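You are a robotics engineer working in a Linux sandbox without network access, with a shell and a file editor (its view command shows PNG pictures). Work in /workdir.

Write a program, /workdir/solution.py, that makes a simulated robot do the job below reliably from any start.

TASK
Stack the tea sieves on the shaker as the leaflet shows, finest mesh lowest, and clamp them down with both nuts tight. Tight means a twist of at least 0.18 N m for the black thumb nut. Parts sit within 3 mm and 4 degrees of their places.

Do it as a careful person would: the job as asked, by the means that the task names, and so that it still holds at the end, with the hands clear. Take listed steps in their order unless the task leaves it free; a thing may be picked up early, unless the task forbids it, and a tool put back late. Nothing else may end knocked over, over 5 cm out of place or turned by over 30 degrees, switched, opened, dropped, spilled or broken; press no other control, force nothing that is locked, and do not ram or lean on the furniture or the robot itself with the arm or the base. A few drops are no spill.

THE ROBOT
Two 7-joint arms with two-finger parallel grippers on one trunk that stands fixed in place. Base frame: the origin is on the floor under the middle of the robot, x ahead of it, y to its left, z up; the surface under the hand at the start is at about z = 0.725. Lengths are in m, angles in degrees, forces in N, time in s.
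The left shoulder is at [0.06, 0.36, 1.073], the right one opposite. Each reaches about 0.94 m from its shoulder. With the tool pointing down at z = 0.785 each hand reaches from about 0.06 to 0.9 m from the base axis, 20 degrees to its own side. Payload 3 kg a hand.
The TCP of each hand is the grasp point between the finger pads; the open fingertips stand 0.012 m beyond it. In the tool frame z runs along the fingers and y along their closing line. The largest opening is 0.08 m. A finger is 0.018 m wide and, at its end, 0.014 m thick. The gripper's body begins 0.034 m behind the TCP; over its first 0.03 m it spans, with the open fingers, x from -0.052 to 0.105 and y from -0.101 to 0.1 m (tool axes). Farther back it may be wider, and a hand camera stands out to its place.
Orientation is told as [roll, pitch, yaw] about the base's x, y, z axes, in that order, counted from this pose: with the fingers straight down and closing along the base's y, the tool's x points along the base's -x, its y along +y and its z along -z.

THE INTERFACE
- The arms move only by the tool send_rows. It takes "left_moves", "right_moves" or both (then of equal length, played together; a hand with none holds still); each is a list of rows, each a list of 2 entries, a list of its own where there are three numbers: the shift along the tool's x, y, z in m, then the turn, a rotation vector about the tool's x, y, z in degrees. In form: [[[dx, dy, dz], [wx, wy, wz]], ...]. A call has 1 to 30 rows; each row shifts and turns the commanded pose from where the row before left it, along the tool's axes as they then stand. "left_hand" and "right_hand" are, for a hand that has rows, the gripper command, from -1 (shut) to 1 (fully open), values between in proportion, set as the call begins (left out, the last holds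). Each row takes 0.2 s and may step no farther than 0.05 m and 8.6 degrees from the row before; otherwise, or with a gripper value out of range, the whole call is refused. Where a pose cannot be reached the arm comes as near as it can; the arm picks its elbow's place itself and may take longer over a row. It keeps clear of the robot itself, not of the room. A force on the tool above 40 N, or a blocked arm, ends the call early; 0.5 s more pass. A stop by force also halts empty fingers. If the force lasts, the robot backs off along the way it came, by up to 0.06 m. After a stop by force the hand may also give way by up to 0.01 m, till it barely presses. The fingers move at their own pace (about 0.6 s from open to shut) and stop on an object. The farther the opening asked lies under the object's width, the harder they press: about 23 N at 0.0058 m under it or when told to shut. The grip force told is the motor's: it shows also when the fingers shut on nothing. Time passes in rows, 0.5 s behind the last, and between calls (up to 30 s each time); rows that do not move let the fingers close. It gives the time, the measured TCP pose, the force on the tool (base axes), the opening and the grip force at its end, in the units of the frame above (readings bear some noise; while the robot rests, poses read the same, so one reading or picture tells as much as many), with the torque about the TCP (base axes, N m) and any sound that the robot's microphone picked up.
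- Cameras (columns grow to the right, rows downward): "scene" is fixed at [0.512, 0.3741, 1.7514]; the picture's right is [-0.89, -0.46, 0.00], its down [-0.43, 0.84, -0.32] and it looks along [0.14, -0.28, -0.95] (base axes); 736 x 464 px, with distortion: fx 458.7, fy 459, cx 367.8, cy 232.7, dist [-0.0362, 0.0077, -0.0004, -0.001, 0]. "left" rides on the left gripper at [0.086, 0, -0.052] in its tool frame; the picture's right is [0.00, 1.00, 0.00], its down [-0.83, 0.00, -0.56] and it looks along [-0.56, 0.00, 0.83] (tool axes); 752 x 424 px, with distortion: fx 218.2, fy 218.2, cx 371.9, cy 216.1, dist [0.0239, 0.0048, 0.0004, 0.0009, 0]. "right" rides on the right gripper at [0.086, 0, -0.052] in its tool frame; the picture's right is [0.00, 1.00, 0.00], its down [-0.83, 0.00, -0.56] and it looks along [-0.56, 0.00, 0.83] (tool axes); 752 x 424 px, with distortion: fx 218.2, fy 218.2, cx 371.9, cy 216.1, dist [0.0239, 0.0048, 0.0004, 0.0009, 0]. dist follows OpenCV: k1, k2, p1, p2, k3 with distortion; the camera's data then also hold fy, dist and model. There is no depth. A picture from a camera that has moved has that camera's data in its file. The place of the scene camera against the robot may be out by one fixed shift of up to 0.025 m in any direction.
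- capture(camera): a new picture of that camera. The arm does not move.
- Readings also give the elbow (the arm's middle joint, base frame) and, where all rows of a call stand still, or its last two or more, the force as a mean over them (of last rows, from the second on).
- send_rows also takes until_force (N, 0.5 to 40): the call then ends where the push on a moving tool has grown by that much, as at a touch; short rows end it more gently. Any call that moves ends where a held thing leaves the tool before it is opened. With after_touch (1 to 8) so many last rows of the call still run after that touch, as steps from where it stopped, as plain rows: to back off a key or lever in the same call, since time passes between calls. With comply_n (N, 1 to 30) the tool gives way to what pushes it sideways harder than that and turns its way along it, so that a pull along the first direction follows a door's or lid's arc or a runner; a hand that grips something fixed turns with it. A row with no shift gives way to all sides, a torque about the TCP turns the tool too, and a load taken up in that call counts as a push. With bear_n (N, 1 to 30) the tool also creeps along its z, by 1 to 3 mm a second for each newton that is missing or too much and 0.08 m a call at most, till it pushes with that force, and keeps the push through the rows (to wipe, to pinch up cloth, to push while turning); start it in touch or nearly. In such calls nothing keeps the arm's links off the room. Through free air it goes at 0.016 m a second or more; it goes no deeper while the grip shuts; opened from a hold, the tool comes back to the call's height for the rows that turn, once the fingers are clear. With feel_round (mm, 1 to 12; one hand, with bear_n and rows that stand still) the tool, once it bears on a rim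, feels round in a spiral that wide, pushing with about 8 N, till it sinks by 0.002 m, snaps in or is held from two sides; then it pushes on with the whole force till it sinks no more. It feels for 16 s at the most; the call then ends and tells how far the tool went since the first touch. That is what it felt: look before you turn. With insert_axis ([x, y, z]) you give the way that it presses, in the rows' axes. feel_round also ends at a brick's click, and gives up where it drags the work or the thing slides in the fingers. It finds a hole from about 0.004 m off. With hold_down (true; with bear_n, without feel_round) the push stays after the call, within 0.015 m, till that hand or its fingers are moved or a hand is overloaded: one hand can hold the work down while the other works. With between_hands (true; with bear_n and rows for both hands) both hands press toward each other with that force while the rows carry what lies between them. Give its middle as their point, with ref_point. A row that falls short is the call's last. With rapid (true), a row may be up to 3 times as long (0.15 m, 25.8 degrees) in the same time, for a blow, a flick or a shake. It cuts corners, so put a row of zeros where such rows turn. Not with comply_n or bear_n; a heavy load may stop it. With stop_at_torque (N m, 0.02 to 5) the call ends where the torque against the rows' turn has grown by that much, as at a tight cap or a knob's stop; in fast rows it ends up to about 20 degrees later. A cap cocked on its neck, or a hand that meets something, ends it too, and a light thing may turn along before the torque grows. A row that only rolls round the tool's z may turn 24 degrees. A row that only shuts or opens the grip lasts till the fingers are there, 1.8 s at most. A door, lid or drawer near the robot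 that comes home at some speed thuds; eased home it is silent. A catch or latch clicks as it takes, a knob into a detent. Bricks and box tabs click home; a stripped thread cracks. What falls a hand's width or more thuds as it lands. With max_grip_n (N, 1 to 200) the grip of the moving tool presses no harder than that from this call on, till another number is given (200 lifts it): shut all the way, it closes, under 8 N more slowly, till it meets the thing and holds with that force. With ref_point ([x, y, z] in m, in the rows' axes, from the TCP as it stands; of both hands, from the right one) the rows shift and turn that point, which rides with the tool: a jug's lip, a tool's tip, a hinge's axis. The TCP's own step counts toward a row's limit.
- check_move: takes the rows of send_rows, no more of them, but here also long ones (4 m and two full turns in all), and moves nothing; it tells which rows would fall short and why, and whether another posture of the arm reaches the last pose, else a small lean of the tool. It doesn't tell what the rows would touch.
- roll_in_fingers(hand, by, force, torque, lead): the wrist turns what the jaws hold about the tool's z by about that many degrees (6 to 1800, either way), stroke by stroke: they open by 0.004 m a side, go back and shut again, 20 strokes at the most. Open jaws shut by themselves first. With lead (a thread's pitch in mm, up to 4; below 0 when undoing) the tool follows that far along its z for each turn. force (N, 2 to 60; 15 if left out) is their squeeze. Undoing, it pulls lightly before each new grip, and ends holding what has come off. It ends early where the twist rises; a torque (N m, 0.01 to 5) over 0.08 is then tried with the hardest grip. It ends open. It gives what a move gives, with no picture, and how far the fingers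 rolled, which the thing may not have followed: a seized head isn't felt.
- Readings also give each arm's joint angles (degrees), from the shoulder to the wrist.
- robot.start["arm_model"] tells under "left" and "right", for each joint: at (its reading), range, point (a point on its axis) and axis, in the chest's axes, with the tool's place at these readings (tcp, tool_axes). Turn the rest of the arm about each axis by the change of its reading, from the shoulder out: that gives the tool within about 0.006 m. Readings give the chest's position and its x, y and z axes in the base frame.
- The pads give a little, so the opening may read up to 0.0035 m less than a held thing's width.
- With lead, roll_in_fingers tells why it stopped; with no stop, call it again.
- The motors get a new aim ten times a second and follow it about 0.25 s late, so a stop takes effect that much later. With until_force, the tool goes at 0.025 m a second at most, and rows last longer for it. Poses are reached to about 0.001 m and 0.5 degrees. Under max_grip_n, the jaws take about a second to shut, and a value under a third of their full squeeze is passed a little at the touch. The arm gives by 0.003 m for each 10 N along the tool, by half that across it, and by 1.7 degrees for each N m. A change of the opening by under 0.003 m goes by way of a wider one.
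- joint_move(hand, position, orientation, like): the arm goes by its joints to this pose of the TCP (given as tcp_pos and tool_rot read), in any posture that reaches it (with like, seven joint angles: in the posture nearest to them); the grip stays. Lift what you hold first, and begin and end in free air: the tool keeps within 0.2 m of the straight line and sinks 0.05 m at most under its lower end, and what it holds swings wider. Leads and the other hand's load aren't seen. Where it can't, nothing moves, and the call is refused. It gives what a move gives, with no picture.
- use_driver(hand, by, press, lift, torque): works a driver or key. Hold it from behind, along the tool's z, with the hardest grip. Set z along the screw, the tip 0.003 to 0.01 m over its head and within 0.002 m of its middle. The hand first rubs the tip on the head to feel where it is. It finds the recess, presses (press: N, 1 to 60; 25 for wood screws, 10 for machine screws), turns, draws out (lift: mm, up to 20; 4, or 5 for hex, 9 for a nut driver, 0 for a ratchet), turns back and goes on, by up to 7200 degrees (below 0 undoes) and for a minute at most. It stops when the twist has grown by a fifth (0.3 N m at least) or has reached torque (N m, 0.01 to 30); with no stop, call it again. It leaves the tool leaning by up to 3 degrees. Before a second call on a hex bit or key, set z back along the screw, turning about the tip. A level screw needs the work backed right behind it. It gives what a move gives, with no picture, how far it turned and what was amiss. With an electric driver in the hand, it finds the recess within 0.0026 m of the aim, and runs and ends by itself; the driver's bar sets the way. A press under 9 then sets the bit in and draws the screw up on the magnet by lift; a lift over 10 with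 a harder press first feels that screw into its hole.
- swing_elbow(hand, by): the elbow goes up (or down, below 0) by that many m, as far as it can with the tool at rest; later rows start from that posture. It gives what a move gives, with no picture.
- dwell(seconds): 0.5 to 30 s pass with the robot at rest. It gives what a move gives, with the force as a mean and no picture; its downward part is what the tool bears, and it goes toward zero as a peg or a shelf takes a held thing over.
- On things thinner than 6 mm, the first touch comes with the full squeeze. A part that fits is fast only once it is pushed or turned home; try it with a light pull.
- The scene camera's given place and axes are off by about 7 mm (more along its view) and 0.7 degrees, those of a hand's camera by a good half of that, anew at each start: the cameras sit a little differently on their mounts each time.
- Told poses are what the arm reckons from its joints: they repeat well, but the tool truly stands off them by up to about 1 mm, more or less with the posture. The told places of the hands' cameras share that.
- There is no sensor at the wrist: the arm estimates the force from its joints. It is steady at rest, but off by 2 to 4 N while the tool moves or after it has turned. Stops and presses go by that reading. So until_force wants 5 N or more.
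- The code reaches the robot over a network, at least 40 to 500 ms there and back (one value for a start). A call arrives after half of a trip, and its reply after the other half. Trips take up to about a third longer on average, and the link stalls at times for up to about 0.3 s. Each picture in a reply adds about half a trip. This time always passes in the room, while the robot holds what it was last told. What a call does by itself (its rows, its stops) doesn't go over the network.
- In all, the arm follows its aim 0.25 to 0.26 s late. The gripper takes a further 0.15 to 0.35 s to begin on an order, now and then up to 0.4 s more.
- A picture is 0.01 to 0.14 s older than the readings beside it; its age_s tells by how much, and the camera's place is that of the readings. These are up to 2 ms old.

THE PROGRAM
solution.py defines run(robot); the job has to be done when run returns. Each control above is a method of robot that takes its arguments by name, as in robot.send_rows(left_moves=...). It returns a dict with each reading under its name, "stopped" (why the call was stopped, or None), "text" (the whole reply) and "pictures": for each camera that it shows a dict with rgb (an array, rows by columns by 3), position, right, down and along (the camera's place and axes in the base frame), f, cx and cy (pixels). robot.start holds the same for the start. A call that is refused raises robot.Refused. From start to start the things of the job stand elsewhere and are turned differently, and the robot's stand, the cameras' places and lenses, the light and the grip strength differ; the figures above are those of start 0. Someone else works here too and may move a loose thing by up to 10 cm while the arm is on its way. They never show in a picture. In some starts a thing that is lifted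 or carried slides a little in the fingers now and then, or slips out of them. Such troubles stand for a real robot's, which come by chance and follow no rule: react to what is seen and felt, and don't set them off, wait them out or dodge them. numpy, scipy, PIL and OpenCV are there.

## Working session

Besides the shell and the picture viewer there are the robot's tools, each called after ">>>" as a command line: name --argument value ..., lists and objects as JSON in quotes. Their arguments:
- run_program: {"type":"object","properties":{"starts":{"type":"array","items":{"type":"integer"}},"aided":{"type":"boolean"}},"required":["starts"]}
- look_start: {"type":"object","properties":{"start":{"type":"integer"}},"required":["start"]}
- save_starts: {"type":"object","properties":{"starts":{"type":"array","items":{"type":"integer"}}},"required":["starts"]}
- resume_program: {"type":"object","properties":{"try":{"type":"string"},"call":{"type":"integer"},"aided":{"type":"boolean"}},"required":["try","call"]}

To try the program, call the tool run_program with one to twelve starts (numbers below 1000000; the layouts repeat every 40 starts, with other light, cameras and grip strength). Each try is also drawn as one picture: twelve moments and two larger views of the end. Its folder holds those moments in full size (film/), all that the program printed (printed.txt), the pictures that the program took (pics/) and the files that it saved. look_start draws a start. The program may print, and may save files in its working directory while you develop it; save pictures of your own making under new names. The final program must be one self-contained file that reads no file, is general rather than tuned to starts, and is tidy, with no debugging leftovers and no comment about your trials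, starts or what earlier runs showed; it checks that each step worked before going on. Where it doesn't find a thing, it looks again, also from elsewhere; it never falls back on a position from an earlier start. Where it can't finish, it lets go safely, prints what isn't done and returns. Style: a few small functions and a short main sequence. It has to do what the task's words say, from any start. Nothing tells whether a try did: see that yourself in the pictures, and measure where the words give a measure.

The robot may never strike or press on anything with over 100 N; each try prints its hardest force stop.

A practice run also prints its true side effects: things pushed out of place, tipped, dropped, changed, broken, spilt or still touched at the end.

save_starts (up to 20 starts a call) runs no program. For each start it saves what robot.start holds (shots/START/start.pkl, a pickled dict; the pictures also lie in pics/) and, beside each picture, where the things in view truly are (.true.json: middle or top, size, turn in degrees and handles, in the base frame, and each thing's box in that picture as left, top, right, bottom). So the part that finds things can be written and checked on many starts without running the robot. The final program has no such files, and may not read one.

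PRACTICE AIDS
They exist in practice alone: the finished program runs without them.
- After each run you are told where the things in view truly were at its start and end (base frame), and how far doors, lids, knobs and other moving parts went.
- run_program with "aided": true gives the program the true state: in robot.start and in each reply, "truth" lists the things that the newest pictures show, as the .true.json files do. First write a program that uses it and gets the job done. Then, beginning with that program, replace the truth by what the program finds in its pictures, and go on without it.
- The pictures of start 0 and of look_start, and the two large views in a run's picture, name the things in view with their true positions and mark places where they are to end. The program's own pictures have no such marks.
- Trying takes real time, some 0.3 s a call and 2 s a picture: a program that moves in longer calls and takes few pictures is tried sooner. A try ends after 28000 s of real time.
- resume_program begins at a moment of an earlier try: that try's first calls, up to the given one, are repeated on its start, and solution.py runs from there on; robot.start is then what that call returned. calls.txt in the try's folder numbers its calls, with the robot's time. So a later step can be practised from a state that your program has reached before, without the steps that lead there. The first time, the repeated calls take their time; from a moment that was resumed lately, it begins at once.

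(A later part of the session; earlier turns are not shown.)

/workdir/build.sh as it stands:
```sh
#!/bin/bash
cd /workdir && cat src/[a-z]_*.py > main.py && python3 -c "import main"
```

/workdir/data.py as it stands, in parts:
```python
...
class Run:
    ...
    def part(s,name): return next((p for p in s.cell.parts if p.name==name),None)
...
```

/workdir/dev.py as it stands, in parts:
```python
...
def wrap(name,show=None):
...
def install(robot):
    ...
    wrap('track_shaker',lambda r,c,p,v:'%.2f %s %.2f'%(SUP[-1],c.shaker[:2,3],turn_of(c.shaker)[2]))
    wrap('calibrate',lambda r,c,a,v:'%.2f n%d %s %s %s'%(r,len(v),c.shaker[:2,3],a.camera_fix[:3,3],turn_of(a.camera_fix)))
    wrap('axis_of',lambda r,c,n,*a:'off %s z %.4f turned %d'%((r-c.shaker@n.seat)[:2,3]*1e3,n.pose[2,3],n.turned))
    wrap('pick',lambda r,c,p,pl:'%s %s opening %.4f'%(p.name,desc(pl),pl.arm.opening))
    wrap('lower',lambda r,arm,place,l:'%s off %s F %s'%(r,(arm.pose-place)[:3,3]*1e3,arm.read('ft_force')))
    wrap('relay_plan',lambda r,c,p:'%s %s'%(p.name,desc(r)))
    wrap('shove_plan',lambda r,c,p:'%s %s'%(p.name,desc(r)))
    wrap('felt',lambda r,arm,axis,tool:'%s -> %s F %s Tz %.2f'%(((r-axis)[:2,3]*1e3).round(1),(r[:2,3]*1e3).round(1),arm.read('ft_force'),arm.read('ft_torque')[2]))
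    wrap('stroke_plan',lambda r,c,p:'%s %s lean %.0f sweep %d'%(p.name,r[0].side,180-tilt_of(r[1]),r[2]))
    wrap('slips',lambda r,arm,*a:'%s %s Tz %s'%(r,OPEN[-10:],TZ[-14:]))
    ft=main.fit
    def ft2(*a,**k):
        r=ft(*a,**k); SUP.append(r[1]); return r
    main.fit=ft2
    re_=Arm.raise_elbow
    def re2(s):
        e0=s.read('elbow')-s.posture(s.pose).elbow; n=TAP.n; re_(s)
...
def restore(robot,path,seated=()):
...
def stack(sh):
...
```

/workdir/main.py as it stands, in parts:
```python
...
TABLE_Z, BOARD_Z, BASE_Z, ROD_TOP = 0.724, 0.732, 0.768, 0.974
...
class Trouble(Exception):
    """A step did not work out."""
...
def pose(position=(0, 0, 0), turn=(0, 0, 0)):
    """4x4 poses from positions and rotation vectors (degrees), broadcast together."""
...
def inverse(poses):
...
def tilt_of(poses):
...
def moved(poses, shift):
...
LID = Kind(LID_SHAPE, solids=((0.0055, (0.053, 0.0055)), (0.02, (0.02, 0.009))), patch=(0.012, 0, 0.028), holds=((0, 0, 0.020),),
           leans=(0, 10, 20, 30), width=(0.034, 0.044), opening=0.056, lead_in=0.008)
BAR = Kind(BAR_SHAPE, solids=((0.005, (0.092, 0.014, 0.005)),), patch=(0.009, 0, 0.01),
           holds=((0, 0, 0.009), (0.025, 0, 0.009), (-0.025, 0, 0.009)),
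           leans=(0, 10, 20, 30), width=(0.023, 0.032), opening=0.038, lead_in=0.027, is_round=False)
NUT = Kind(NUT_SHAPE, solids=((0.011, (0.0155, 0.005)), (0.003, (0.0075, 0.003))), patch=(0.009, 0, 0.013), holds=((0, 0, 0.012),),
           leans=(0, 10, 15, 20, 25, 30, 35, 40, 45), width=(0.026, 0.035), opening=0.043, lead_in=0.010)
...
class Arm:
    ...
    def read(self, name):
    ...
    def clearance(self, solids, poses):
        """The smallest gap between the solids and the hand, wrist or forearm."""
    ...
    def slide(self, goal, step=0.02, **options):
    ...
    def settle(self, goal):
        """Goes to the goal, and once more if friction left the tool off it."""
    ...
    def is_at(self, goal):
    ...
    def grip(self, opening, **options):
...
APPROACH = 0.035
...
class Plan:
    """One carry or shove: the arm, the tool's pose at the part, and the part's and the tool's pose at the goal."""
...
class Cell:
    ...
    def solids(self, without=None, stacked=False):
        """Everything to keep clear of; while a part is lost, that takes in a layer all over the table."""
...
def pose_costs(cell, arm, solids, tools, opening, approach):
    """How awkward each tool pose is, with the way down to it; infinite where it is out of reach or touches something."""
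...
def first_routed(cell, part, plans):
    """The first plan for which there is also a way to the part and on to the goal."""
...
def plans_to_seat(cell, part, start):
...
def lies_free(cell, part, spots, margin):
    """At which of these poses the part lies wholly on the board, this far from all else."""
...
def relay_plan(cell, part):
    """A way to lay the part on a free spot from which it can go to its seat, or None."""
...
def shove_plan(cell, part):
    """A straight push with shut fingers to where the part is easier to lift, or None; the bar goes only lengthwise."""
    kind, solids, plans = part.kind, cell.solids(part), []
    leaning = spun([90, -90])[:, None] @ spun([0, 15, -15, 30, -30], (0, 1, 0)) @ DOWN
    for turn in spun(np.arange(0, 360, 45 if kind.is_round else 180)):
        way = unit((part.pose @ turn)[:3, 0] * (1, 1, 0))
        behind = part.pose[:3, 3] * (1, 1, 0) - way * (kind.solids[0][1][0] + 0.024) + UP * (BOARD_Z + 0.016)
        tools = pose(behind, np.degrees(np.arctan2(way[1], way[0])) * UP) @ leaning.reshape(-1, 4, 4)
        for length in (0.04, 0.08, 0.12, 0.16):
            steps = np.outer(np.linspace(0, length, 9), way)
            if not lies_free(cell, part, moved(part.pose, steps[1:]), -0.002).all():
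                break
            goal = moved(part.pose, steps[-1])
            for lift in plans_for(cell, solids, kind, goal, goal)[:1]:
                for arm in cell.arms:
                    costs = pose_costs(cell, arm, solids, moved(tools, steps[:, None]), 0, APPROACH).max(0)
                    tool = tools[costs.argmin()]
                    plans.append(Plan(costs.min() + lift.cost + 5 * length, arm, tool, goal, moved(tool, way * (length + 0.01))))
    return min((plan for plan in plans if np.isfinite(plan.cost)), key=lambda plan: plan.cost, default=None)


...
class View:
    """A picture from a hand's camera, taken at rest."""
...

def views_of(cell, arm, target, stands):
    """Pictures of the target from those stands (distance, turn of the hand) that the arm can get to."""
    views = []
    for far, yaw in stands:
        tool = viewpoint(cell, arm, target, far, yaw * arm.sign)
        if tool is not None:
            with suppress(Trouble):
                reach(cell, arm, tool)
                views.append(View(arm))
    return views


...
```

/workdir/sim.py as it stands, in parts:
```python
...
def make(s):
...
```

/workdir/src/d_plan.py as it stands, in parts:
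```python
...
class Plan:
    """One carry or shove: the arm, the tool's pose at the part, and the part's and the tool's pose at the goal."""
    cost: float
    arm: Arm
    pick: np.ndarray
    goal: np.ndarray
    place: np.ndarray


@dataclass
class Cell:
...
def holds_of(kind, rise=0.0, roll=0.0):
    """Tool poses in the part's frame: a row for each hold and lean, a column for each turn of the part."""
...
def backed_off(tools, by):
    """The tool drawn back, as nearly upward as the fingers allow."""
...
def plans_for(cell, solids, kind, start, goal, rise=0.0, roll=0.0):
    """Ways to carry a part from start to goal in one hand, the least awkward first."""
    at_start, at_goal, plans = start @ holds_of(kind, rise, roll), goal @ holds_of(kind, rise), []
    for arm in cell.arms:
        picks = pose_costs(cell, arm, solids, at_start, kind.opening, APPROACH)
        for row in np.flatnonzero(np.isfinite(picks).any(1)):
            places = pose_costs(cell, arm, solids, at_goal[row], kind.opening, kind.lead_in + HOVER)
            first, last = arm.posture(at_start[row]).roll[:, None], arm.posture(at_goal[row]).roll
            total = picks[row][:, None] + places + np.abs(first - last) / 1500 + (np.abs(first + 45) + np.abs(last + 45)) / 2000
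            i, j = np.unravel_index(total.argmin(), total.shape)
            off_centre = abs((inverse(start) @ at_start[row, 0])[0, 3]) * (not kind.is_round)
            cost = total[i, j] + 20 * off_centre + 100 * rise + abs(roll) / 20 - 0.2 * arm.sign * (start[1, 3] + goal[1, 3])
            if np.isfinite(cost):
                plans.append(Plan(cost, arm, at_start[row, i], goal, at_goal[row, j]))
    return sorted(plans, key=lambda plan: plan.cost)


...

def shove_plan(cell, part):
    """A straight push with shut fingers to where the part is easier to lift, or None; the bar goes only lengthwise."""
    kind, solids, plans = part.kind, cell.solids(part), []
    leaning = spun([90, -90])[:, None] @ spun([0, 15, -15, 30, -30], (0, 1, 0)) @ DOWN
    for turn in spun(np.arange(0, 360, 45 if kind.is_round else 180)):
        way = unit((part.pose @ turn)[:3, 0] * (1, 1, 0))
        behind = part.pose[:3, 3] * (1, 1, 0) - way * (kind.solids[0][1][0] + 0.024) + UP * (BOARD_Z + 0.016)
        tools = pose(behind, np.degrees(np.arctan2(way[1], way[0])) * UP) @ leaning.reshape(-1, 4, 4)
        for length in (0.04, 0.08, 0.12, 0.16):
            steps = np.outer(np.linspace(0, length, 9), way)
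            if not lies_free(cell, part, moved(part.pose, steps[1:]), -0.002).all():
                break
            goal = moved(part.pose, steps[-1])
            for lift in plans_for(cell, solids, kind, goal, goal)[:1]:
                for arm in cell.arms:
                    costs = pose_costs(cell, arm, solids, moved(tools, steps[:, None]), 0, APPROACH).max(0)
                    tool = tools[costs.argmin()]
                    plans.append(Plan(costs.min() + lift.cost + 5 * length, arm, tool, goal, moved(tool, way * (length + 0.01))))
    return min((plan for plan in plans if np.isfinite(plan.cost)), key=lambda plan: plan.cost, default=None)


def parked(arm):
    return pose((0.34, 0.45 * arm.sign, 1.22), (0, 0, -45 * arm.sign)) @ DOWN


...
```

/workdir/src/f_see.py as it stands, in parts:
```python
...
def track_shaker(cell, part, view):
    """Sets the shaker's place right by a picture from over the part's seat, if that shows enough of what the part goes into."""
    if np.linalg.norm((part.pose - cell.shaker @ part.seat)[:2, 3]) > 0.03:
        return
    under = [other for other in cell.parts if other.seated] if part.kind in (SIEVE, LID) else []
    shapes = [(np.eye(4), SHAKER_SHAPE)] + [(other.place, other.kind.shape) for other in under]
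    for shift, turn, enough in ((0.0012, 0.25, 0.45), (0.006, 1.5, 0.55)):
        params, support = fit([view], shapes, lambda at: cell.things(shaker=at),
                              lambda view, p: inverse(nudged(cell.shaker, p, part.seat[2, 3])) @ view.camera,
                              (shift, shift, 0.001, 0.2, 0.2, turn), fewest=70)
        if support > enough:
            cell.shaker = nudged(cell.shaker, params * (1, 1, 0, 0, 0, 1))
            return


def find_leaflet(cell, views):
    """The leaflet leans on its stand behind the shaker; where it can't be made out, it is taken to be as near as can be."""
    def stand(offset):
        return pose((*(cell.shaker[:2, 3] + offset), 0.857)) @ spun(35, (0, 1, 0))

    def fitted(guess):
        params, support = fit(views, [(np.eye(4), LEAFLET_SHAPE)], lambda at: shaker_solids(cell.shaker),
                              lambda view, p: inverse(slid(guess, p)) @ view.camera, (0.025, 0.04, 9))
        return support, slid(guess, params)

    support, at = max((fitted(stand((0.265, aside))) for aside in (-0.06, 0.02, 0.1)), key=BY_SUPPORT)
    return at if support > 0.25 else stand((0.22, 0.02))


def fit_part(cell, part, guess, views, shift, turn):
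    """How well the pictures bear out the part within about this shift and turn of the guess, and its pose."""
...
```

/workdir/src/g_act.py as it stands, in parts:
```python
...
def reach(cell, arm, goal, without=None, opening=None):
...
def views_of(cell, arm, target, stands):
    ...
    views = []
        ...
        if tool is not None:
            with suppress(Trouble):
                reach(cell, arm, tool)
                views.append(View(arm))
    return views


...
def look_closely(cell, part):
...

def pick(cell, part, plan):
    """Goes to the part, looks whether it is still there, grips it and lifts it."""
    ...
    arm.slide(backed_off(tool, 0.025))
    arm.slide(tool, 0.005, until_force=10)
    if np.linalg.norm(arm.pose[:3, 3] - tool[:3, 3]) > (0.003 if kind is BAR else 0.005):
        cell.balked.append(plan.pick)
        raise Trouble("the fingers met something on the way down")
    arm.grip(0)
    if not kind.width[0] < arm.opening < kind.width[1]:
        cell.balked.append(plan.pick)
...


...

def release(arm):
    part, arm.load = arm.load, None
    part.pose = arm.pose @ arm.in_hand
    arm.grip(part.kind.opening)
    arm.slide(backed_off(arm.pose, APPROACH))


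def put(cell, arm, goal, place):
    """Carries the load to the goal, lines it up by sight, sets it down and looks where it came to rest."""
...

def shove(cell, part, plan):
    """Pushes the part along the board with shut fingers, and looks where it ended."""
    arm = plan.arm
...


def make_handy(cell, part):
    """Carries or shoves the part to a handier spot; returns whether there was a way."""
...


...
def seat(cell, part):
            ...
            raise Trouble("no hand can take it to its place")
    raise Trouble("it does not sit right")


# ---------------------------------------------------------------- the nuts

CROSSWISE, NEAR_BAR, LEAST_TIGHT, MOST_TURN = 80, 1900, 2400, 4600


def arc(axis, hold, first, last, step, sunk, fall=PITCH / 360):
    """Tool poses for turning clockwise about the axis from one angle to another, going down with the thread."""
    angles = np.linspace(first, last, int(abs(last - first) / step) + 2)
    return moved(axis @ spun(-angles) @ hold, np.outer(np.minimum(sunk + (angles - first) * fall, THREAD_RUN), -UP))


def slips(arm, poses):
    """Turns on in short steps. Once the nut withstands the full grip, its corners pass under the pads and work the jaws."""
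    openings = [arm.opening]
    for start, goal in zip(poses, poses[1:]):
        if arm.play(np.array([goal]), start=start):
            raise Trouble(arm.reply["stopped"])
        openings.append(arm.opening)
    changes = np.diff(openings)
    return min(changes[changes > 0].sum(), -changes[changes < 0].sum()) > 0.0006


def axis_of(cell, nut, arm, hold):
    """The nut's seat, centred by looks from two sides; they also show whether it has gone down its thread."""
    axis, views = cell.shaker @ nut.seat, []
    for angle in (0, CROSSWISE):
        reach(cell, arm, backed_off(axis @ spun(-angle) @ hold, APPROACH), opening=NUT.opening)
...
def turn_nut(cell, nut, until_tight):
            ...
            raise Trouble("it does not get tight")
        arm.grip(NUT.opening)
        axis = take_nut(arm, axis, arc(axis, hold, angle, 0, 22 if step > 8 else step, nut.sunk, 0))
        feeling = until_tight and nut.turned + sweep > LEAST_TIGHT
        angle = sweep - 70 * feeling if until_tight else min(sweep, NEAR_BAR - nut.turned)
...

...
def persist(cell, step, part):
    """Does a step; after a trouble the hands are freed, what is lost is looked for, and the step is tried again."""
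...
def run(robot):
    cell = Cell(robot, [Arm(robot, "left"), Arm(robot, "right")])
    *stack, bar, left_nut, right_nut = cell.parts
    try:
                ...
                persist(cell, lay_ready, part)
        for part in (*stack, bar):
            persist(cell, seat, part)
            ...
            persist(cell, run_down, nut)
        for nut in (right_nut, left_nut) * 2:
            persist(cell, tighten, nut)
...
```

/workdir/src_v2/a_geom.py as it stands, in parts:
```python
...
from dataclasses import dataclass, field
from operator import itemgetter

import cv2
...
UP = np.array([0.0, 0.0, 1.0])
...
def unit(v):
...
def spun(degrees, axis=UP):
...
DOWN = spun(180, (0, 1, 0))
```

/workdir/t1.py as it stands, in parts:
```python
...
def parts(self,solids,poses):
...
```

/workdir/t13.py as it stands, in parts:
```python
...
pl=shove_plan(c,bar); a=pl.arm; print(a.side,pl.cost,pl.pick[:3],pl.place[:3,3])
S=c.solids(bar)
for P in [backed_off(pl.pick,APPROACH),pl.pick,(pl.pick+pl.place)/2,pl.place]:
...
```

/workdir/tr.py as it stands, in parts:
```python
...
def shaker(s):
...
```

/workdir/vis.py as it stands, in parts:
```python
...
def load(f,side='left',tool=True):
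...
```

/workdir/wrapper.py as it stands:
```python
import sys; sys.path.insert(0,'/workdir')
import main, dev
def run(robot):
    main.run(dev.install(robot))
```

```bash
cd /workdir; python3 - <<'E'
import pickle,glob,re,numpy as np
from main import *
np.set_printoptions(precision=3,suppress=True,linewidth=200)
for r in sorted(glob.glob('runs/02[0-5]_*')+glob.glob('runs/030*')):
    Ds=[pickle.load(open(f,'rb')) for f in sorted(glob.glob(r+'/v*.pkl'))]
    last={}
    for i,d in enumerate(Ds):
        if 'call' not in d: break
        for t in d['truth'] or []:
            n=t['name']
            if 'nut' in n or 'shirt' in n or 'rod' in n: continue
            if n in last and np.linalg.norm(np.subtract(t['centre'],last[n]['centre'])[:2])>.012 and abs(t['centre'][2]-last[n]['centre'][2])<.012 and d['where'][-1] in('pick','views_of') and t['centre'][2]<.76:
                print(r[5:],i,d['now'],d['where'],n,last[n]['centre'],'->',t['centre'],'%.3f'%np.linalg.norm(np.subtract(t['centre'],last[n]['centre'])),'yaw',last[n]['yaw'],t['yaw'],'tilt',t['tilt'],'rel',np.array(t['centre'][:2])-d['shaker'][:2,3])
            last[n]=t
E
python3 - <<'E'
def sub(f,a,b):
    s=open(f).read(); assert s.count(a)==1,(f,a,s.count(a)); open(f,'w').write(s.replace(a,b))
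sub('/workdir/src/d_plan.py','''                    costs = pose_costs(cell, arm, solids, moved(tools, steps[:, None]), 0, APPROACH).max(0)
                    tool = tools[costs.argmin()]
                    plans.append(Plan(costs.min() + lift.cost + 5 * length, arm, tool, goal, moved(tool, way * (length + 0.01))))
''','''                    paths = moved(tools, steps[:, None] * (1 + 0.01 / length))
                    costs = pose_costs(cell, arm, solids, paths, 0, APPROACH).max(0)
                    path = paths[:, costs.argmin()]
                    plans.append(Plan(costs.min() + lift.cost + 5 * length, arm, path[0], goal, path[-1]))
''')
E
./build.sh
cat > mc.py <<'E'
from sim import *
import main
np.set_printoptions(precision=3,suppress=True,linewidth=200)
def best_way(c,p):
    ways=[(pl,n) for pl,n in ((relay_plan(c,p),'relay'),(shove_plan(c,p),'shove')) if pl]
    return min(ways,key=lambda w:w[0].cost) if ways else (None,'NONE')
def solve(c,p):
    out=[]
    for _ in range(4):
        pl=first_routed(c,p,plans_to_seat(c,p,p.pose))
        if pl: return out+['direct %.1f'%pl.cost]
        pl,n=best_way(c,p)
        if not pl: return out+['FAIL']
        out.append('%s %.1f'%(n,pl.cost)); p.pose=pl.goal
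    return out+['FAIL']
if __name__=='__main__':
  which=[int(i) for i in sys.argv[1].split(',')]; n=int(sys.argv[2]); tot={}
  for s in [int(a) for a in sys.argv[3:]]:
    rng=np.random.default_rng(s); c=make(s)
    if s==26: c.leaflet[0,3]=c.shaker[0,3]+.277
    for p in c.parts[:5:-1]:
        if tilt_of(p.pose)>6 or not plans_to_seat(c,p,p.pose):
            pl,_=best_way(c,p)
            if pl: p.pose=pl.goal
    for i,p in enumerate(c.parts):
        P0=p.pose.copy()
        for k in range(n*(i in which)):
            for _ in range(50):
                a=rng.uniform(0,7); P=moved(P0,rng.uniform(.05,.1)*np.array([np.cos(a),np.sin(a),0])); yaw=np.degrees(np.arctan2(P[1,0],P[0,0]))
                P=pose((*P[:2,3],BOARD_Z),(0,0,yaw))
                if lies_free(c,p,P[None],0.005)[0]: break
            else: continue
            p.pose=P; r=solve(c,p); key=(p.kind.solids[0][1][0],'FAIL' if r[-1]=='FAIL' else len(r)); tot[key]=tot.get(key,0)+1
            if r[-1]=='FAIL' or max(float(x.split()[1]) for x in r)>6: print(s,p.name,c.shaker[:2,3],(P-c.shaker)[:2,3],'yaw %d'%yaw,r,flush=True)
        p.pose=c.shaker@p.seat; p.seated=True
  print(sorted(tot.items(),key=str))
E
(timeout 550 python3 mc.py 6,7,8 3 $(seq 0 2 39) > m1.txt & timeout 550 python3 mc.py 6,7,8 3 $(seq 1 2 39) > m2.txt; wait); cat m1.txt m2.txt
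```

```text
020_start29 12 pan ['pick'] sieve pan [0.675, -0.42, 0.752] -> [0.681, -0.355, 0.752] 0.065 yaw -90.0 -88.0 tilt 0 rel [-0.119 -0.245]
021_start13 17 blue sieve ['pick'] blue sieve [0.72, -0.32, 0.752] -> [0.693, -0.307, 0.752] 0.030 yaw -90.0 -88.0 tilt 0 rel [-0.008 -0.297]
021_start22 20 clamp bar ['lay_ready', 'views_of'] clamp bar [0.543, 0.023, 0.738] -> [0.556, 0.024, 0.738] 0.013 yaw -93.0 -91.0 tilt 0 rel [-0.092  0.033]
025_start64 21 blue sieve ['pick'] blue sieve [0.803, -0.267, 0.752] -> [0.747, -0.257, 0.752] 0.057 yaw -176.0 -176.0 tilt 0 rel [-0.005 -0.297]
025_start67 41 red sieve ['pick'] red sieve [0.72, -0.29, 0.752] -> [0.701, -0.387, 0.752] 0.099 yaw -90.0 -88.0 tilt 0 rel [ 0.    -0.276]
030_start89 37 lid ['pick'] sieve lid [0.625, -0.085, 0.747] -> [0.72, -0.085, 0.747] 0.095 yaw -88.0 -89.0 tilt 0 rel [-0.03  -0.176]
030_start92 49 clamp bar ['pick'] clamp bar [0.406, 0.1, 0.738] -> [0.487, 0.072, 0.738] 0.086 yaw 0.0 0.0 tilt 0 rel [-0.012  0.131]
030_start92 53 clamp bar ['shove', 'views_of'] clamp bar [0.487, 0.072, 0.738] -> [0.408, 0.071, 0.738] 0.079 yaw 0.0 0.0 tilt 0 rel [-0.091  0.13 ]
030_start95 29 red sieve ['pick'] red sieve [0.77, -0.29, 0.752] -> [0.745, -0.36, 0.752] 0.074 yaw -90.0 -90.0 tilt 0 rel [-0.004 -0.25 ]
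030_start99 12 clamp bar ['lay_ready', 'views_of'] clamp bar [0.515, -0.01, 0.738] -> [0.561, -0.055, 0.738] 0.064 yaw -90.0 -91.0 tilt 0 rel [-0.089 -0.045]
030_start99 17 clamp bar ['lay_ready', 'shove', 'views_of'] clamp bar [0.561, -0.055, 0.738] -> [0.561, -0.135, 0.738] 0.080 yaw -91.0 -90.0 tilt 0 rel [-0.089 -0.125]
14 clamp bar [ 0.8  -0.06] [-0.033  0.129] yaw 0 ['FAIL']
14 clamp bar [ 0.8  -0.06] [-0.038  0.192] yaw 0 ['direct 6.6']
[((0.0155, 1), 117), ((0.092, 'FAIL'), 1), ((0.092, 1), 46), ((0.092, 2), 7)]
11 clamp bar [ 0.7  -0.01] [-0.131  0.033] yaw -102 ['direct 9.7']
11 clamp bar [ 0.7  -0.01] [-0.105  0.034] yaw -102 ['FAIL']
25 clamp bar [ 0.55 -0.01] [-0.125 -0.065] yaw -62 ['direct 8.2']
37 clamp bar [ 0.8  -0.01] [-0.107  0.063] yaw -89 ['shove 2.9', 'direct 7.7']
37 clamp bar [ 0.8  -0.01] [-0.138  0.052] yaw -89 ['direct 6.4']
[((0.0155, 1), 112), ((0.0155, 2), 2), ((0.092, 'FAIL'), 1), ((0.092, 1), 43), ((0.092, 2), 7)]
```

```bash
cd /workdir; python3 - <<'E'
def sub(f,a,b):
    s=open(f).read(); assert s.count(a)==1,(f,a,s.count(a)); open(f,'w').write(s.replace(a,b))
s=open('src/d_plan.py').read()
i=s.index('def shove_plan'); j=s.index('def parked')
s=s[:i]+'''def shoving_holds(part, turn):
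    """Tool poses and their opening for shoving the part along its x, so turned: shut behind it, or gripping the bar's front end."""
    kind, way = part.kind, (part.pose @ turn)[:2, 0]
    heading = pose((*part.pose[:2, 3], BOARD_Z), np.degrees(np.arctan2(way[1], way[0])) * UP)
    leaning = (spun([90, -90])[:, None] @ spun([0, 15, -15, 30, -30], (0, 1, 0)) @ DOWN).reshape(-1, 4, 4)
    yield heading @ pose((-kind.solids[0][1][0] - 0.024, 0, 0.016)) @ leaning, 0
    if kind is BAR:
        yield part.pose @ turn @ pose((0.055, 0, 0)) @ holds_of(BAR).reshape(-1, 4, 4), BAR.opening


def shove_plan(cell, part):
    """A straight shove along the board to where the part is easier to lift, or None; the bar goes only lengthwise."""
    solids, plans = cell.solids(part), []
    for turn, length in product(spun(np.arange(0, 360, 45 if part.kind.is_round else 180)), (0.04, 0.08, 0.12, 0.16)):
        steps = np.outer(np.linspace(0, length, 9), unit((part.pose @ turn)[:3, 0] * (1, 1, 0)))
        goal = moved(part.pose, steps[-1])
        if lies_free(cell, part, moved(part.pose, steps[1:]), -0.002).all():
            for lift, arm, (tools, opening) in product(plans_for(cell, solids, part.kind, goal, goal)[:1], cell.arms, shoving_holds(part, turn)):
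                paths = moved(tools, steps[:, None] * (1 if opening else 1 + 0.01 / length))
                costs = pose_costs(cell, arm, solids, paths, opening, APPROACH).max(0)
                path = paths[:, costs.argmin()]
                plans.append(Plan(costs.min() + lift.cost + 5 * length, arm, path[0], goal, path[-1], opening))
    return min((plan for plan in plans if np.isfinite(plan.cost)), key=lambda plan: plan.cost, default=None)


'''+s[j:]
open('src/d_plan.py','w').write(s)
sub('src/d_plan.py','''    """One carry or shove: the arm, the tool's pose at the part, and the part's and the tool's pose at the goal."""''',
'''    """One carry or shove: the arm, the tool's pose at the part, the part's and the tool's pose at the goal, and the opening."""''')
sub('src/d_plan.py','''    place: np.ndarray

''','''    place: np.ndarray
    opening: float

''')
sub('src/d_plan.py','Plan(cost, arm, at_start[row, i], goal, at_goal[row, j])','Plan(cost, arm, at_start[row, i], goal, at_goal[row, j], kind.opening)')
sub('src/a_geom.py','from operator import itemgetter\n','from itertools import product\nfrom operator import itemgetter\n')
s=open('src/g_act.py').read()
i=s.index('def shove('); j=s.index('def make_handy')
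s=s[:i]+'''def push(cell, plan):
    """Goes down from over the plan's first pose, shuts the fingers, goes on to its last pose, lets go and goes up."""
    arm = plan.arm
    met = arm.slide(plan.pick, 0.005, until_force=10)
    if arm.is_at(plan.pick):
        arm.grip(0)
        met = arm.slide(moved(arm.pose, (plan.place - plan.pick)[:3, 3]), 0.005, until_force=15)
        arm.grip(plan.opening)
    arm.slide(backed_off(arm.pose, APPROACH))
    if met:
        cell.balked.append(plan.pick)


def shove(cell, part, plan):
    """Shoves the part along the board, and looks where it ended."""
    reach(cell, plan.arm, backed_off(plan.pick, APPROACH), opening=plan.opening)
    push(cell, plan)
    part.pose = moved(part.pose, (plan.arm.pose - backed_off(plan.place, APPROACH) + plan.goal - part.pose)[:3, 3])
    look_closely(cell, part)


'''+s[j:]
open('src/g_act.py','w').write(s)
E
./build.sh; sed -i 's/^S=c.solids/print(pl.opening); S=c.solids/' t13.py;  python3 t13.py | head -14
```

```text
[0.487, 0.072, 0.738] 0.0
[[ 1.    -0.009 -0.001  0.486]
 [ 0.009  1.    -0.012  0.073]
 [ 0.002  0.012  1.     0.731]]
left 4.801686303610769 [[ 1.     0.009  0.001  0.406]
 [ 0.009 -1.     0.012  0.073]
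 [ 0.002 -0.012 -1.     0.745]] [0.326 0.072 0.745]
0.038
fore 0.139 hand 0.0253 [ 0.     0.072 -0.082  0.031] [ 0.406 -0.001  0.861] room 0.068
fore 0.1379 hand 0.0158 [ 0.011  0.093 -0.043  0.009] [ 0.418 -0.021  0.787] room 0.049
fore 0.1677 hand 0.031 [ 0.091  0.    -0.065  0.024] [0.457 0.072 0.81 ] room 0.035
fore 0.1709 hand 0.0322 [ 0.091  0.    -0.065  0.024] [0.417 0.072 0.81 ] room 0.022
[array([[ 1.   ,  0.009,  0.001,  0.406],
       [ 0.009, -1.   ,  0.012,  0.072],
```

```bash
cd /workdir; python3 - <<'E'
def sub(f,a,b):
    s=open(f).read(); assert s.count(a)==1,(f,a,s.count(a)); open(f,'w').write(s.replace(a,b))
s=open('src/g_act.py').read()
i=s.index('def push('); j=s.index('def make_handy')
s=s[:i]+'''def shove(cell, part, plan):
    """Shoves the part along the board, and looks where it ended."""
    arm = plan.arm
    reach(cell, arm, backed_off(plan.pick, APPROACH), opening=plan.opening)
    part.lost = True
    go_down(cell, plan, plan.pick, 0.005)
    if arm.slide(moved(arm.pose, (plan.place - plan.pick)[:3, 3]), 0.005, until_force=15):
        cell.balked.append(plan.pick)
        raise Trouble("it does not slide")
    release(arm, plan.opening)
    part.pose, part.lost = plan.goal, False
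    look_closely(cell, part)


'''+s[j:]
open('src/g_act.py','w').write(s)
sub('src/g_act.py','''def pick(cell, part, plan):''','''def go_down(cell, plan, tool, slack):
    """Goes down to the tool pose, to within the slack, and shuts the fingers."""
    plan.arm.slide(tool, 0.005, until_force=10)
    if np.linalg.norm((plan.arm.pose - tool)[:3, 3]) > slack:
        cell.balked.append(plan.pick)
        raise Trouble("the fingers met something on the way down")
    plan.arm.grip(0)


def release(arm, opening):
    if arm.load:
        arm.load.pose, arm.load = arm.pose @ arm.in_hand, None
    arm.grip(opening)
    arm.slide(backed_off(arm.pose, APPROACH))


def pick(cell, part, plan):''')
sub('src/g_act.py','''    arm.slide(tool, 0.005, until_force=10)
    if np.linalg.norm(arm.pose[:3, 3] - tool[:3, 3]) > (0.003 if kind is BAR else 0.005):
        cell.balked.append(plan.pick)
        raise Trouble("the fingers met something on the way down")
    arm.grip(0)
''','''    go_down(cell, plan, tool, 0.003 if kind is BAR else 0.005)
''')
sub('src/g_act.py','''def release(arm):
    part, arm.load = arm.load, None
    part.pose = arm.pose @ arm.in_hand
    arm.grip(part.kind.opening)
    arm.slide(backed_off(arm.pose, APPROACH))


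''','')
sub('src/g_act.py','''    release(arm)
    view''','''    release(arm, kind.opening)
    view''')
sub('src/g_act.py','''        release(arm)
''','''        release(arm, part.kind.opening)
''')
sub('src/g_act.py','''    arm.grip(NUT.opening)
    arm.slide(backed_off(arm.pose, APPROACH))
''','''    release(arm, NUT.opening)
''')
sub('src/g_act.py','''    raise Trouble("it does not sit right")

''','''    raise Trouble("it does not sit right")


def lean_of(cell, arm):
    """How far the lid sits aside from the shaker's axis, seen from over the bar; nothing where the picture does not tell."""
    (lid, bar), view = cell.parts[5:7], View(arm)
    tracked = track_shaker(cell, bar, view)
    support, at = fit_part(cell, lid, cell.shaker @ lid.seat, [view], 0.002, 0.3)
    return (at - cell.shaker @ lid.seat)[:3, 3] * (1, 1, 0) * (tracked and support > 0.45)


def straighten(cell, lid):
    """Draws the stack upright by the lid's knob if it leans, for the sieves have play in one another."""
    for plan in plans_for(cell, cell.solids(lid), LID, cell.shaker @ lid.seat, cell.shaker @ lid.seat)[:1]:
        arm, hold = plan.arm, inverse(cell.shaker) @ plan.pick
        reach(cell, arm, backed_off(plan.pick, 0.05), opening=LID.opening)
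        lean = lean_of(cell, arm)
        tool = moved(cell.shaker @ hold, lean)
        for _ in range(3):
            if np.linalg.norm(lean) < 0.0015:
                return
            go_down(cell, plan, tool, 0.005)
            tool = moved(tool, -lean)
            arm.settle(moved(arm.pose, -lean))
            release(arm, LID.opening)
            arm.slide(backed_off(tool, 0.05))
            lean = lean_of(cell, arm)

''')
sub('src/g_act.py','''    *stack, bar, left_nut, right_nut = cell.parts''','''    *sieves, lid, bar, left_nut, right_nut = cell.parts''')
sub('src/g_act.py','''(*stack, bar)''','''(*sieves, lid, bar)''')
sub('src/g_act.py','''        for nut in (right_nut, left_nut) * 2:''','''        with suppress(Trouble):
            persist(cell, straighten, lid)
        for nut in (right_nut, left_nut) * 2:''')
sub('src/f_see.py','''    """Sets the shaker's place right by a picture from over the part's seat, if that shows enough of what the part goes into."""
    if np.linalg.norm((part.pose - cell.shaker @ part.seat)[:2, 3]) > 0.03:
        return
''','''    """Sets the shaker's place right by a picture from over the part's seat; returns whether that showed enough."""
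    if np.linalg.norm((part.pose - cell.shaker @ part.seat)[:2, 3]) > 0.03:
        return False
''')
sub('src/f_see.py','''            return


def find_leaflet''','''            return True
    return False


def find_leaflet''')
sub('dev.py',"    wrap('stroke_plan'","    wrap('lean_of',lambda r,c,a:'%s %s %.2f %s'%(a.side,r*1e3,SUP[-1],stack(c.shaker[:2,3].round(2))))\n    wrap('stroke_plan'")
E
./build.sh
cat > t14.py <<'E'
from sim import *
for s in range(40):
    c=make(s)
    for p in c.parts: p.seated=True; p.turned=1900*(p.kind is NUT)
    lid=c.parts[5]; pl=plans_for(c,c.solids(lid),LID,c.shaker@lid.seat,c.shaker@lid.seat)
    print(s,c.shaker[:2,3],*[ '%s c%.1f t%.0f gap %.1f'%(q.arm.side,q.cost,180-tilt_of(q.pick),1e3*q.arm.clearance(c.solids(lid),q.pick)) for q in pl[:1]],end=' | ')
E
python3 t14.py; grep -n "==" runs/030_start92/log.txt | tail -8
```

```text
0 [0.8  0.04] left c2.8 t10 gap 15.0 | 1 [ 0.6  -0.06] right c1.2 t0 gap 15.0 | 2 [0.75 0.04] left c1.6 t0 gap 15.0 | 3 [0.65 0.09] left c1.2 t0 gap 15.0 | 4 [ 0.75 -0.06] right c1.2 t0 gap 15.0 | 5 [0.6  0.24] left c1.1 t0 gap 15.0 | 6 [0.6  0.04] left c1.2 t0 gap 15.0 | 7 [ 0.7  -0.06] right c1.2 t0 gap 15.0 | 8 [ 0.75 -0.06] right c1.2 t0 gap 15.0 | 9 [0.75 0.09] left c1.2 t0 gap 15.0 | 10 [ 0.7  -0.06] right c1.2 t0 gap 15.0 | 11 [ 0.7  -0.01] right c1.2 t0 gap 15.0 | 12 [ 0.5  -0.06] right c1.2 t0 gap 15.0 | 13 [ 0.7  -0.01] right c1.2 t0 gap 15.0 | 14 [ 0.8  -0.06] right c2.4 t10 gap 15.0 | 15 [ 0.75 -0.11] right c1.2 t0 gap 15.0 | 16 [0.7  0.04] left c1.2 t0 gap 15.0 | 17 [ 0.5  -0.06] right c1.2 t0 gap 15.0 | 18 [0.7  0.04] left c1.2 t0 gap 15.0 | 19 [ 0.65 -0.01] right c1.2 t0 gap 15.0 | 20 [ 0.8  -0.06] right c2.4 t10 gap 15.0 | 21 [ 0.65 -0.01] right c1.2 t0 gap 15.0 | 22 [ 0.65 -0.01] right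 c1.2 t0 gap 15.0 | 23 [ 0.75 -0.11] right c1.2 t0 gap 15.0 | 24 [0.75 0.04] left c1.6 t0 gap 15.0 | 25 [ 0.55 -0.01] right c1.2 t0 gap 15.0 | 26 [0.65 0.19] left c1.1 t0 gap 15.0 | 27 [ 0.7  -0.11] right c1.2 t0 gap 15.0 | 28 [0.55 0.19] left c1.1 t0 gap 15.0 | 29 [ 0.8  -0.11] right c1.8 t10 gap 15.0 | 30 [0.55 0.19] left c1.1 t0 gap 15.0 | 31 [ 0.75 -0.01] right c1.8 t10 gap 15.0 | 32 [ 0.55 -0.01] right c1.2 t0 gap 15.0 | 33 [ 0.75 -0.11] right c1.2 t0 gap 15.0 | 34 [0.75 0.04] left c1.6 t0 gap 15.0 | 35 [ 0.65 -0.06] right c1.2 t0 gap 15.0 | 36 [0.8  0.04] left c2.8 t10 gap 15.0 | 37 [ 0.8  -0.01] right c3.5 t20 gap 6.5 | 38 [ 0.55 -0.01] right c1.2 t0 gap 15.0 | 39 [ 0.75 -0.01] right c1.8 t10 gap 15.0 | 104:[224 t318 r486] == seat lid
116:[250 t355 r544] == seat clamp bar
141:[307 t459 r706] == run_down left nut
172:[388 t603 r989] == run_down right nut
201:[464 t746 r1273] == tighten right nut
211:[494 t794 r1395] == tighten left nut
221:[525 t844 r1537] == tighten right nut
229:[551 t883 r1628] == tighten left nut
```

```bash
cd /workdir; cat > solution.py <<'E'
import sys; sys.path.insert(0,'/workdir')
import main, dev
def run(robot):
    r=dev.install(robot); c=dev.restore(r,'/workdir/runs/030_start92/state_464.pkl')
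    main.persist(c,main.straighten,c.parts[5])
    for a in c.arms[::-1]:
        pl=[p for p in main.plans_for(c,c.solids(c.parts[5]),main.LID,c.shaker@c.parts[5].seat,c.shaker@c.parts[5].seat) if p.arm is a][0]
        main.reach(c,a,main.backed_off(pl.pick,.05),opening=.056); main.lean_of(c,a)
    print(open('log.txt').read())
E
```

```text
(no output)
```

>>> resume_program --try "030_start92" --call 464 --aided true

```text
start 92: the program ran to its end; ended at 777 s after 22 calls; force stops 0; side effects: none; picture: runs/031_start92/film.png
truly, at the start (base frame, m): sieve pan middle [0.365, -0.369, 0.752], turned -169.0 degrees; blue sieve middle [0.52, -0.37, 0.752], turned -90.0 degrees; green sieve middle [0.497, 0.259, 0.752], turned -81.0 degrees; yellow sieve middle [0.343, 0.194, 0.752], turned 69.0 degrees; red sieve middle [0.52, -0.24, 0.752], turned -90.0 degrees; sieve lid middle [0.375, -0.235, 0.747], turned -90.0 degrees; clamp bar middle [0.353, 0.009, 0.738], turned -75.0 degrees; black thumb nut middle [0.611, 0.229, 0.734], turned -113.0 degrees; black thumb nut middle [0.536, 0.148, 0.741], turned 118.0 degrees; shaker base middle [0.5, -0.06, 0.854], turned -90.0 degrees; sieve leaflet middle [0.771, -0.04, 0.858], turned -96.0 degrees; sieve set board middle [0.45, -0.06, 0.729], turned -90.0 degrees; folded teal t-shirt middle [0.474, -0.619, 0.754], turned -89.0 degrees; folded teal t-shirt middle [0.491, -0.614, 0.734], turned -91.0 degrees
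truly, at the end (base frame, m): sieve pan middle [0.498, -0.06, 0.788], turned -129.0 degrees; blue sieve middle [0.498, -0.06, 0.818], turned -68.0 degrees; green sieve middle [0.497, -0.06, 0.848], turned -123.0 degrees; yellow sieve middle [0.498, -0.061, 0.878], turned 41.0 degrees; red sieve middle [0.498, -0.061, 0.908], turned -79.0 degrees; sieve lid middle [0.499, -0.061, 0.933], turned -69.0 degrees; clamp bar middle [0.499, -0.06, 0.953], turned -91.0 degrees; black thumb nut middle [0.499, 0.016, 0.967], turned 121.0 degrees; black thumb nut middle [0.5, -0.136, 0.967], turned -2.0 degrees; shaker base middle [0.499, -0.06, 0.854], turned -90.0 degrees; sieve set board middle [0.45, -0.06, 0.729], turned -90.0 degrees; sieve leaflet middle [0.771, -0.04, 0.858], turned -96.0 degrees
[0 t0 r0] == straighten lid
[4 t751 r4] track_shaker 0.73 [ 0.4995 -0.0595] 0.28 cpu 0.1
[4 t751 r4] lean_of right [-3.04   -0.0047 -0.    ] 0.66 pan(-2,0) blu(-2,0) gre(-3,0) sha(-1,0) yel(-4,0) red(-4,0) lid(-4,0) cla(0,1) bla(-1,76,z0.967 y121) bla(0,-76,z0.967 y-2) cpu 0.1
[13 t762 r33] track_shaker 0.72 [ 0.4991 -0.0595] 0.18 cpu 0.0
[13 t762 r33] lean_of right [-0.6914 -1.2855 -0.    ] 0.67 pan(-2,0) blu(-2,0) gre(-3,0) sha(-1,0) yel(-2,-1) red(-2,-1) lid(-1,-1) cla(-1,0) bla(-1,76,z0.967 y121) bla(0,-76,z0.967 y-2) cpu 0.1
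[16 t765 r36] track_shaker 0.72 [ 0.4994 -0.0595] 0.14 cpu 0.0
[16 t765 r36] lean_of right [-0.7108 -1.2095 -0.    ] 0.67 pan(-2,0) blu(-2,0) gre(-3,0) sha(-1,0) yel(-2,-1) red(-2,-1) lid(-1,-1) cla(-1,0) bla(-1,76,z0.967 y121) bla(0,-76,z0.967 y-2) cpu 0.1
[18 t770 r41]   elbow left [-0.016  0.087 -0.008] -> [-0.011  0.045 -0.002] [0.34 0.45 1.22]
[22 t776 r50] track_shaker 0.76 [ 0.4982 -0.0585] 0.22 cpu 0.0
[22 t776 r50] lean_of left [-0.6307 -1.9016 -0.    ] 0.71 pan(-2,0) blu(-2,0) gre(-3,0) sha(-1,0) yel(-2,-1) red(-2,-1) lid(-1,-1) cla(-1,0) bla(-1,76,z0.967 y121) bla(0,-76,z0.967 y-2) cpu 0.1
```

```bash
cd /workdir; ./build.sh; sed -n '/^def lean_of/,/^# ------/p' src/g_act.py; ls runs | tail -3
```

```text
def lean_of(cell, arm):
    """How far the lid sits aside from the shaker's axis, seen from over the bar; nothing where the picture does not tell."""
    (lid, bar), view = cell.parts[5:7], View(arm)
    tracked = track_shaker(cell, bar, view)
    support, at = fit_part(cell, lid, cell.shaker @ lid.seat, [view], 0.002, 0.3)
    return (at - cell.shaker @ lid.seat)[:3, 3] * (1, 1, 0) * (tracked and support > 0.45)


def straighten(cell, lid):
    """Draws the stack upright by the lid's knob if it leans, for the sieves have play in one another."""
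    for plan in plans_for(cell, cell.solids(lid), LID, cell.shaker @ lid.seat, cell.shaker @ lid.seat)[:1]:
        arm, hold = plan.arm, inverse(cell.shaker) @ plan.pick
        reach(cell, arm, backed_off(plan.pick, 0.05), opening=LID.opening)
        lean = lean_of(cell, arm)
        tool = moved(cell.shaker @ hold, lean)
        for _ in range(3):
            if np.linalg.norm(lean) < 0.0015:
                return
            go_down(cell, plan, tool, 0.005)
            tool = moved(tool, -lean)
            arm.settle(moved(arm.pose, -lean))
            release(arm, LID.opening)
            arm.slide(backed_off(tool, 0.05))
            lean = lean_of(cell, arm)


# ---------------------------------------------------------------- the nuts
030_start98
030_start99
031_start92
```

```bash
cd /workdir; python3 - <<'E'
def sub(f,a,b):
    s=open(f).read(); assert s.count(a)==1,(f,a,s.count(a)); open(f,'w').write(s.replace(a,b))
sub('src/g_act.py','''            if np.linalg.norm(lean) < 0.0015:''','''            if np.linalg.norm(lean) < 0.0013:''')
sub('src/g_act.py','''            tool = moved(tool, -lean)
            arm.settle(moved(arm.pose, -lean))
''','''            tool, upright = moved(tool, -lean), moved(arm.pose, -lean)
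            arm.slide(moved(upright, -0.4 * lean))
            arm.settle(upright)
''')
sub('src/g_act.py','''    """Draws the stack upright by the lid's knob if it leans, for the sieves have play in one another."""''',
'''    """Draws a leaning stack upright by the lid's knob; a little too far at first, to take up the play of the lower sieves."""''')
E
./build.sh; cp wrapper.py solution.py
```

```text
(no output)
```

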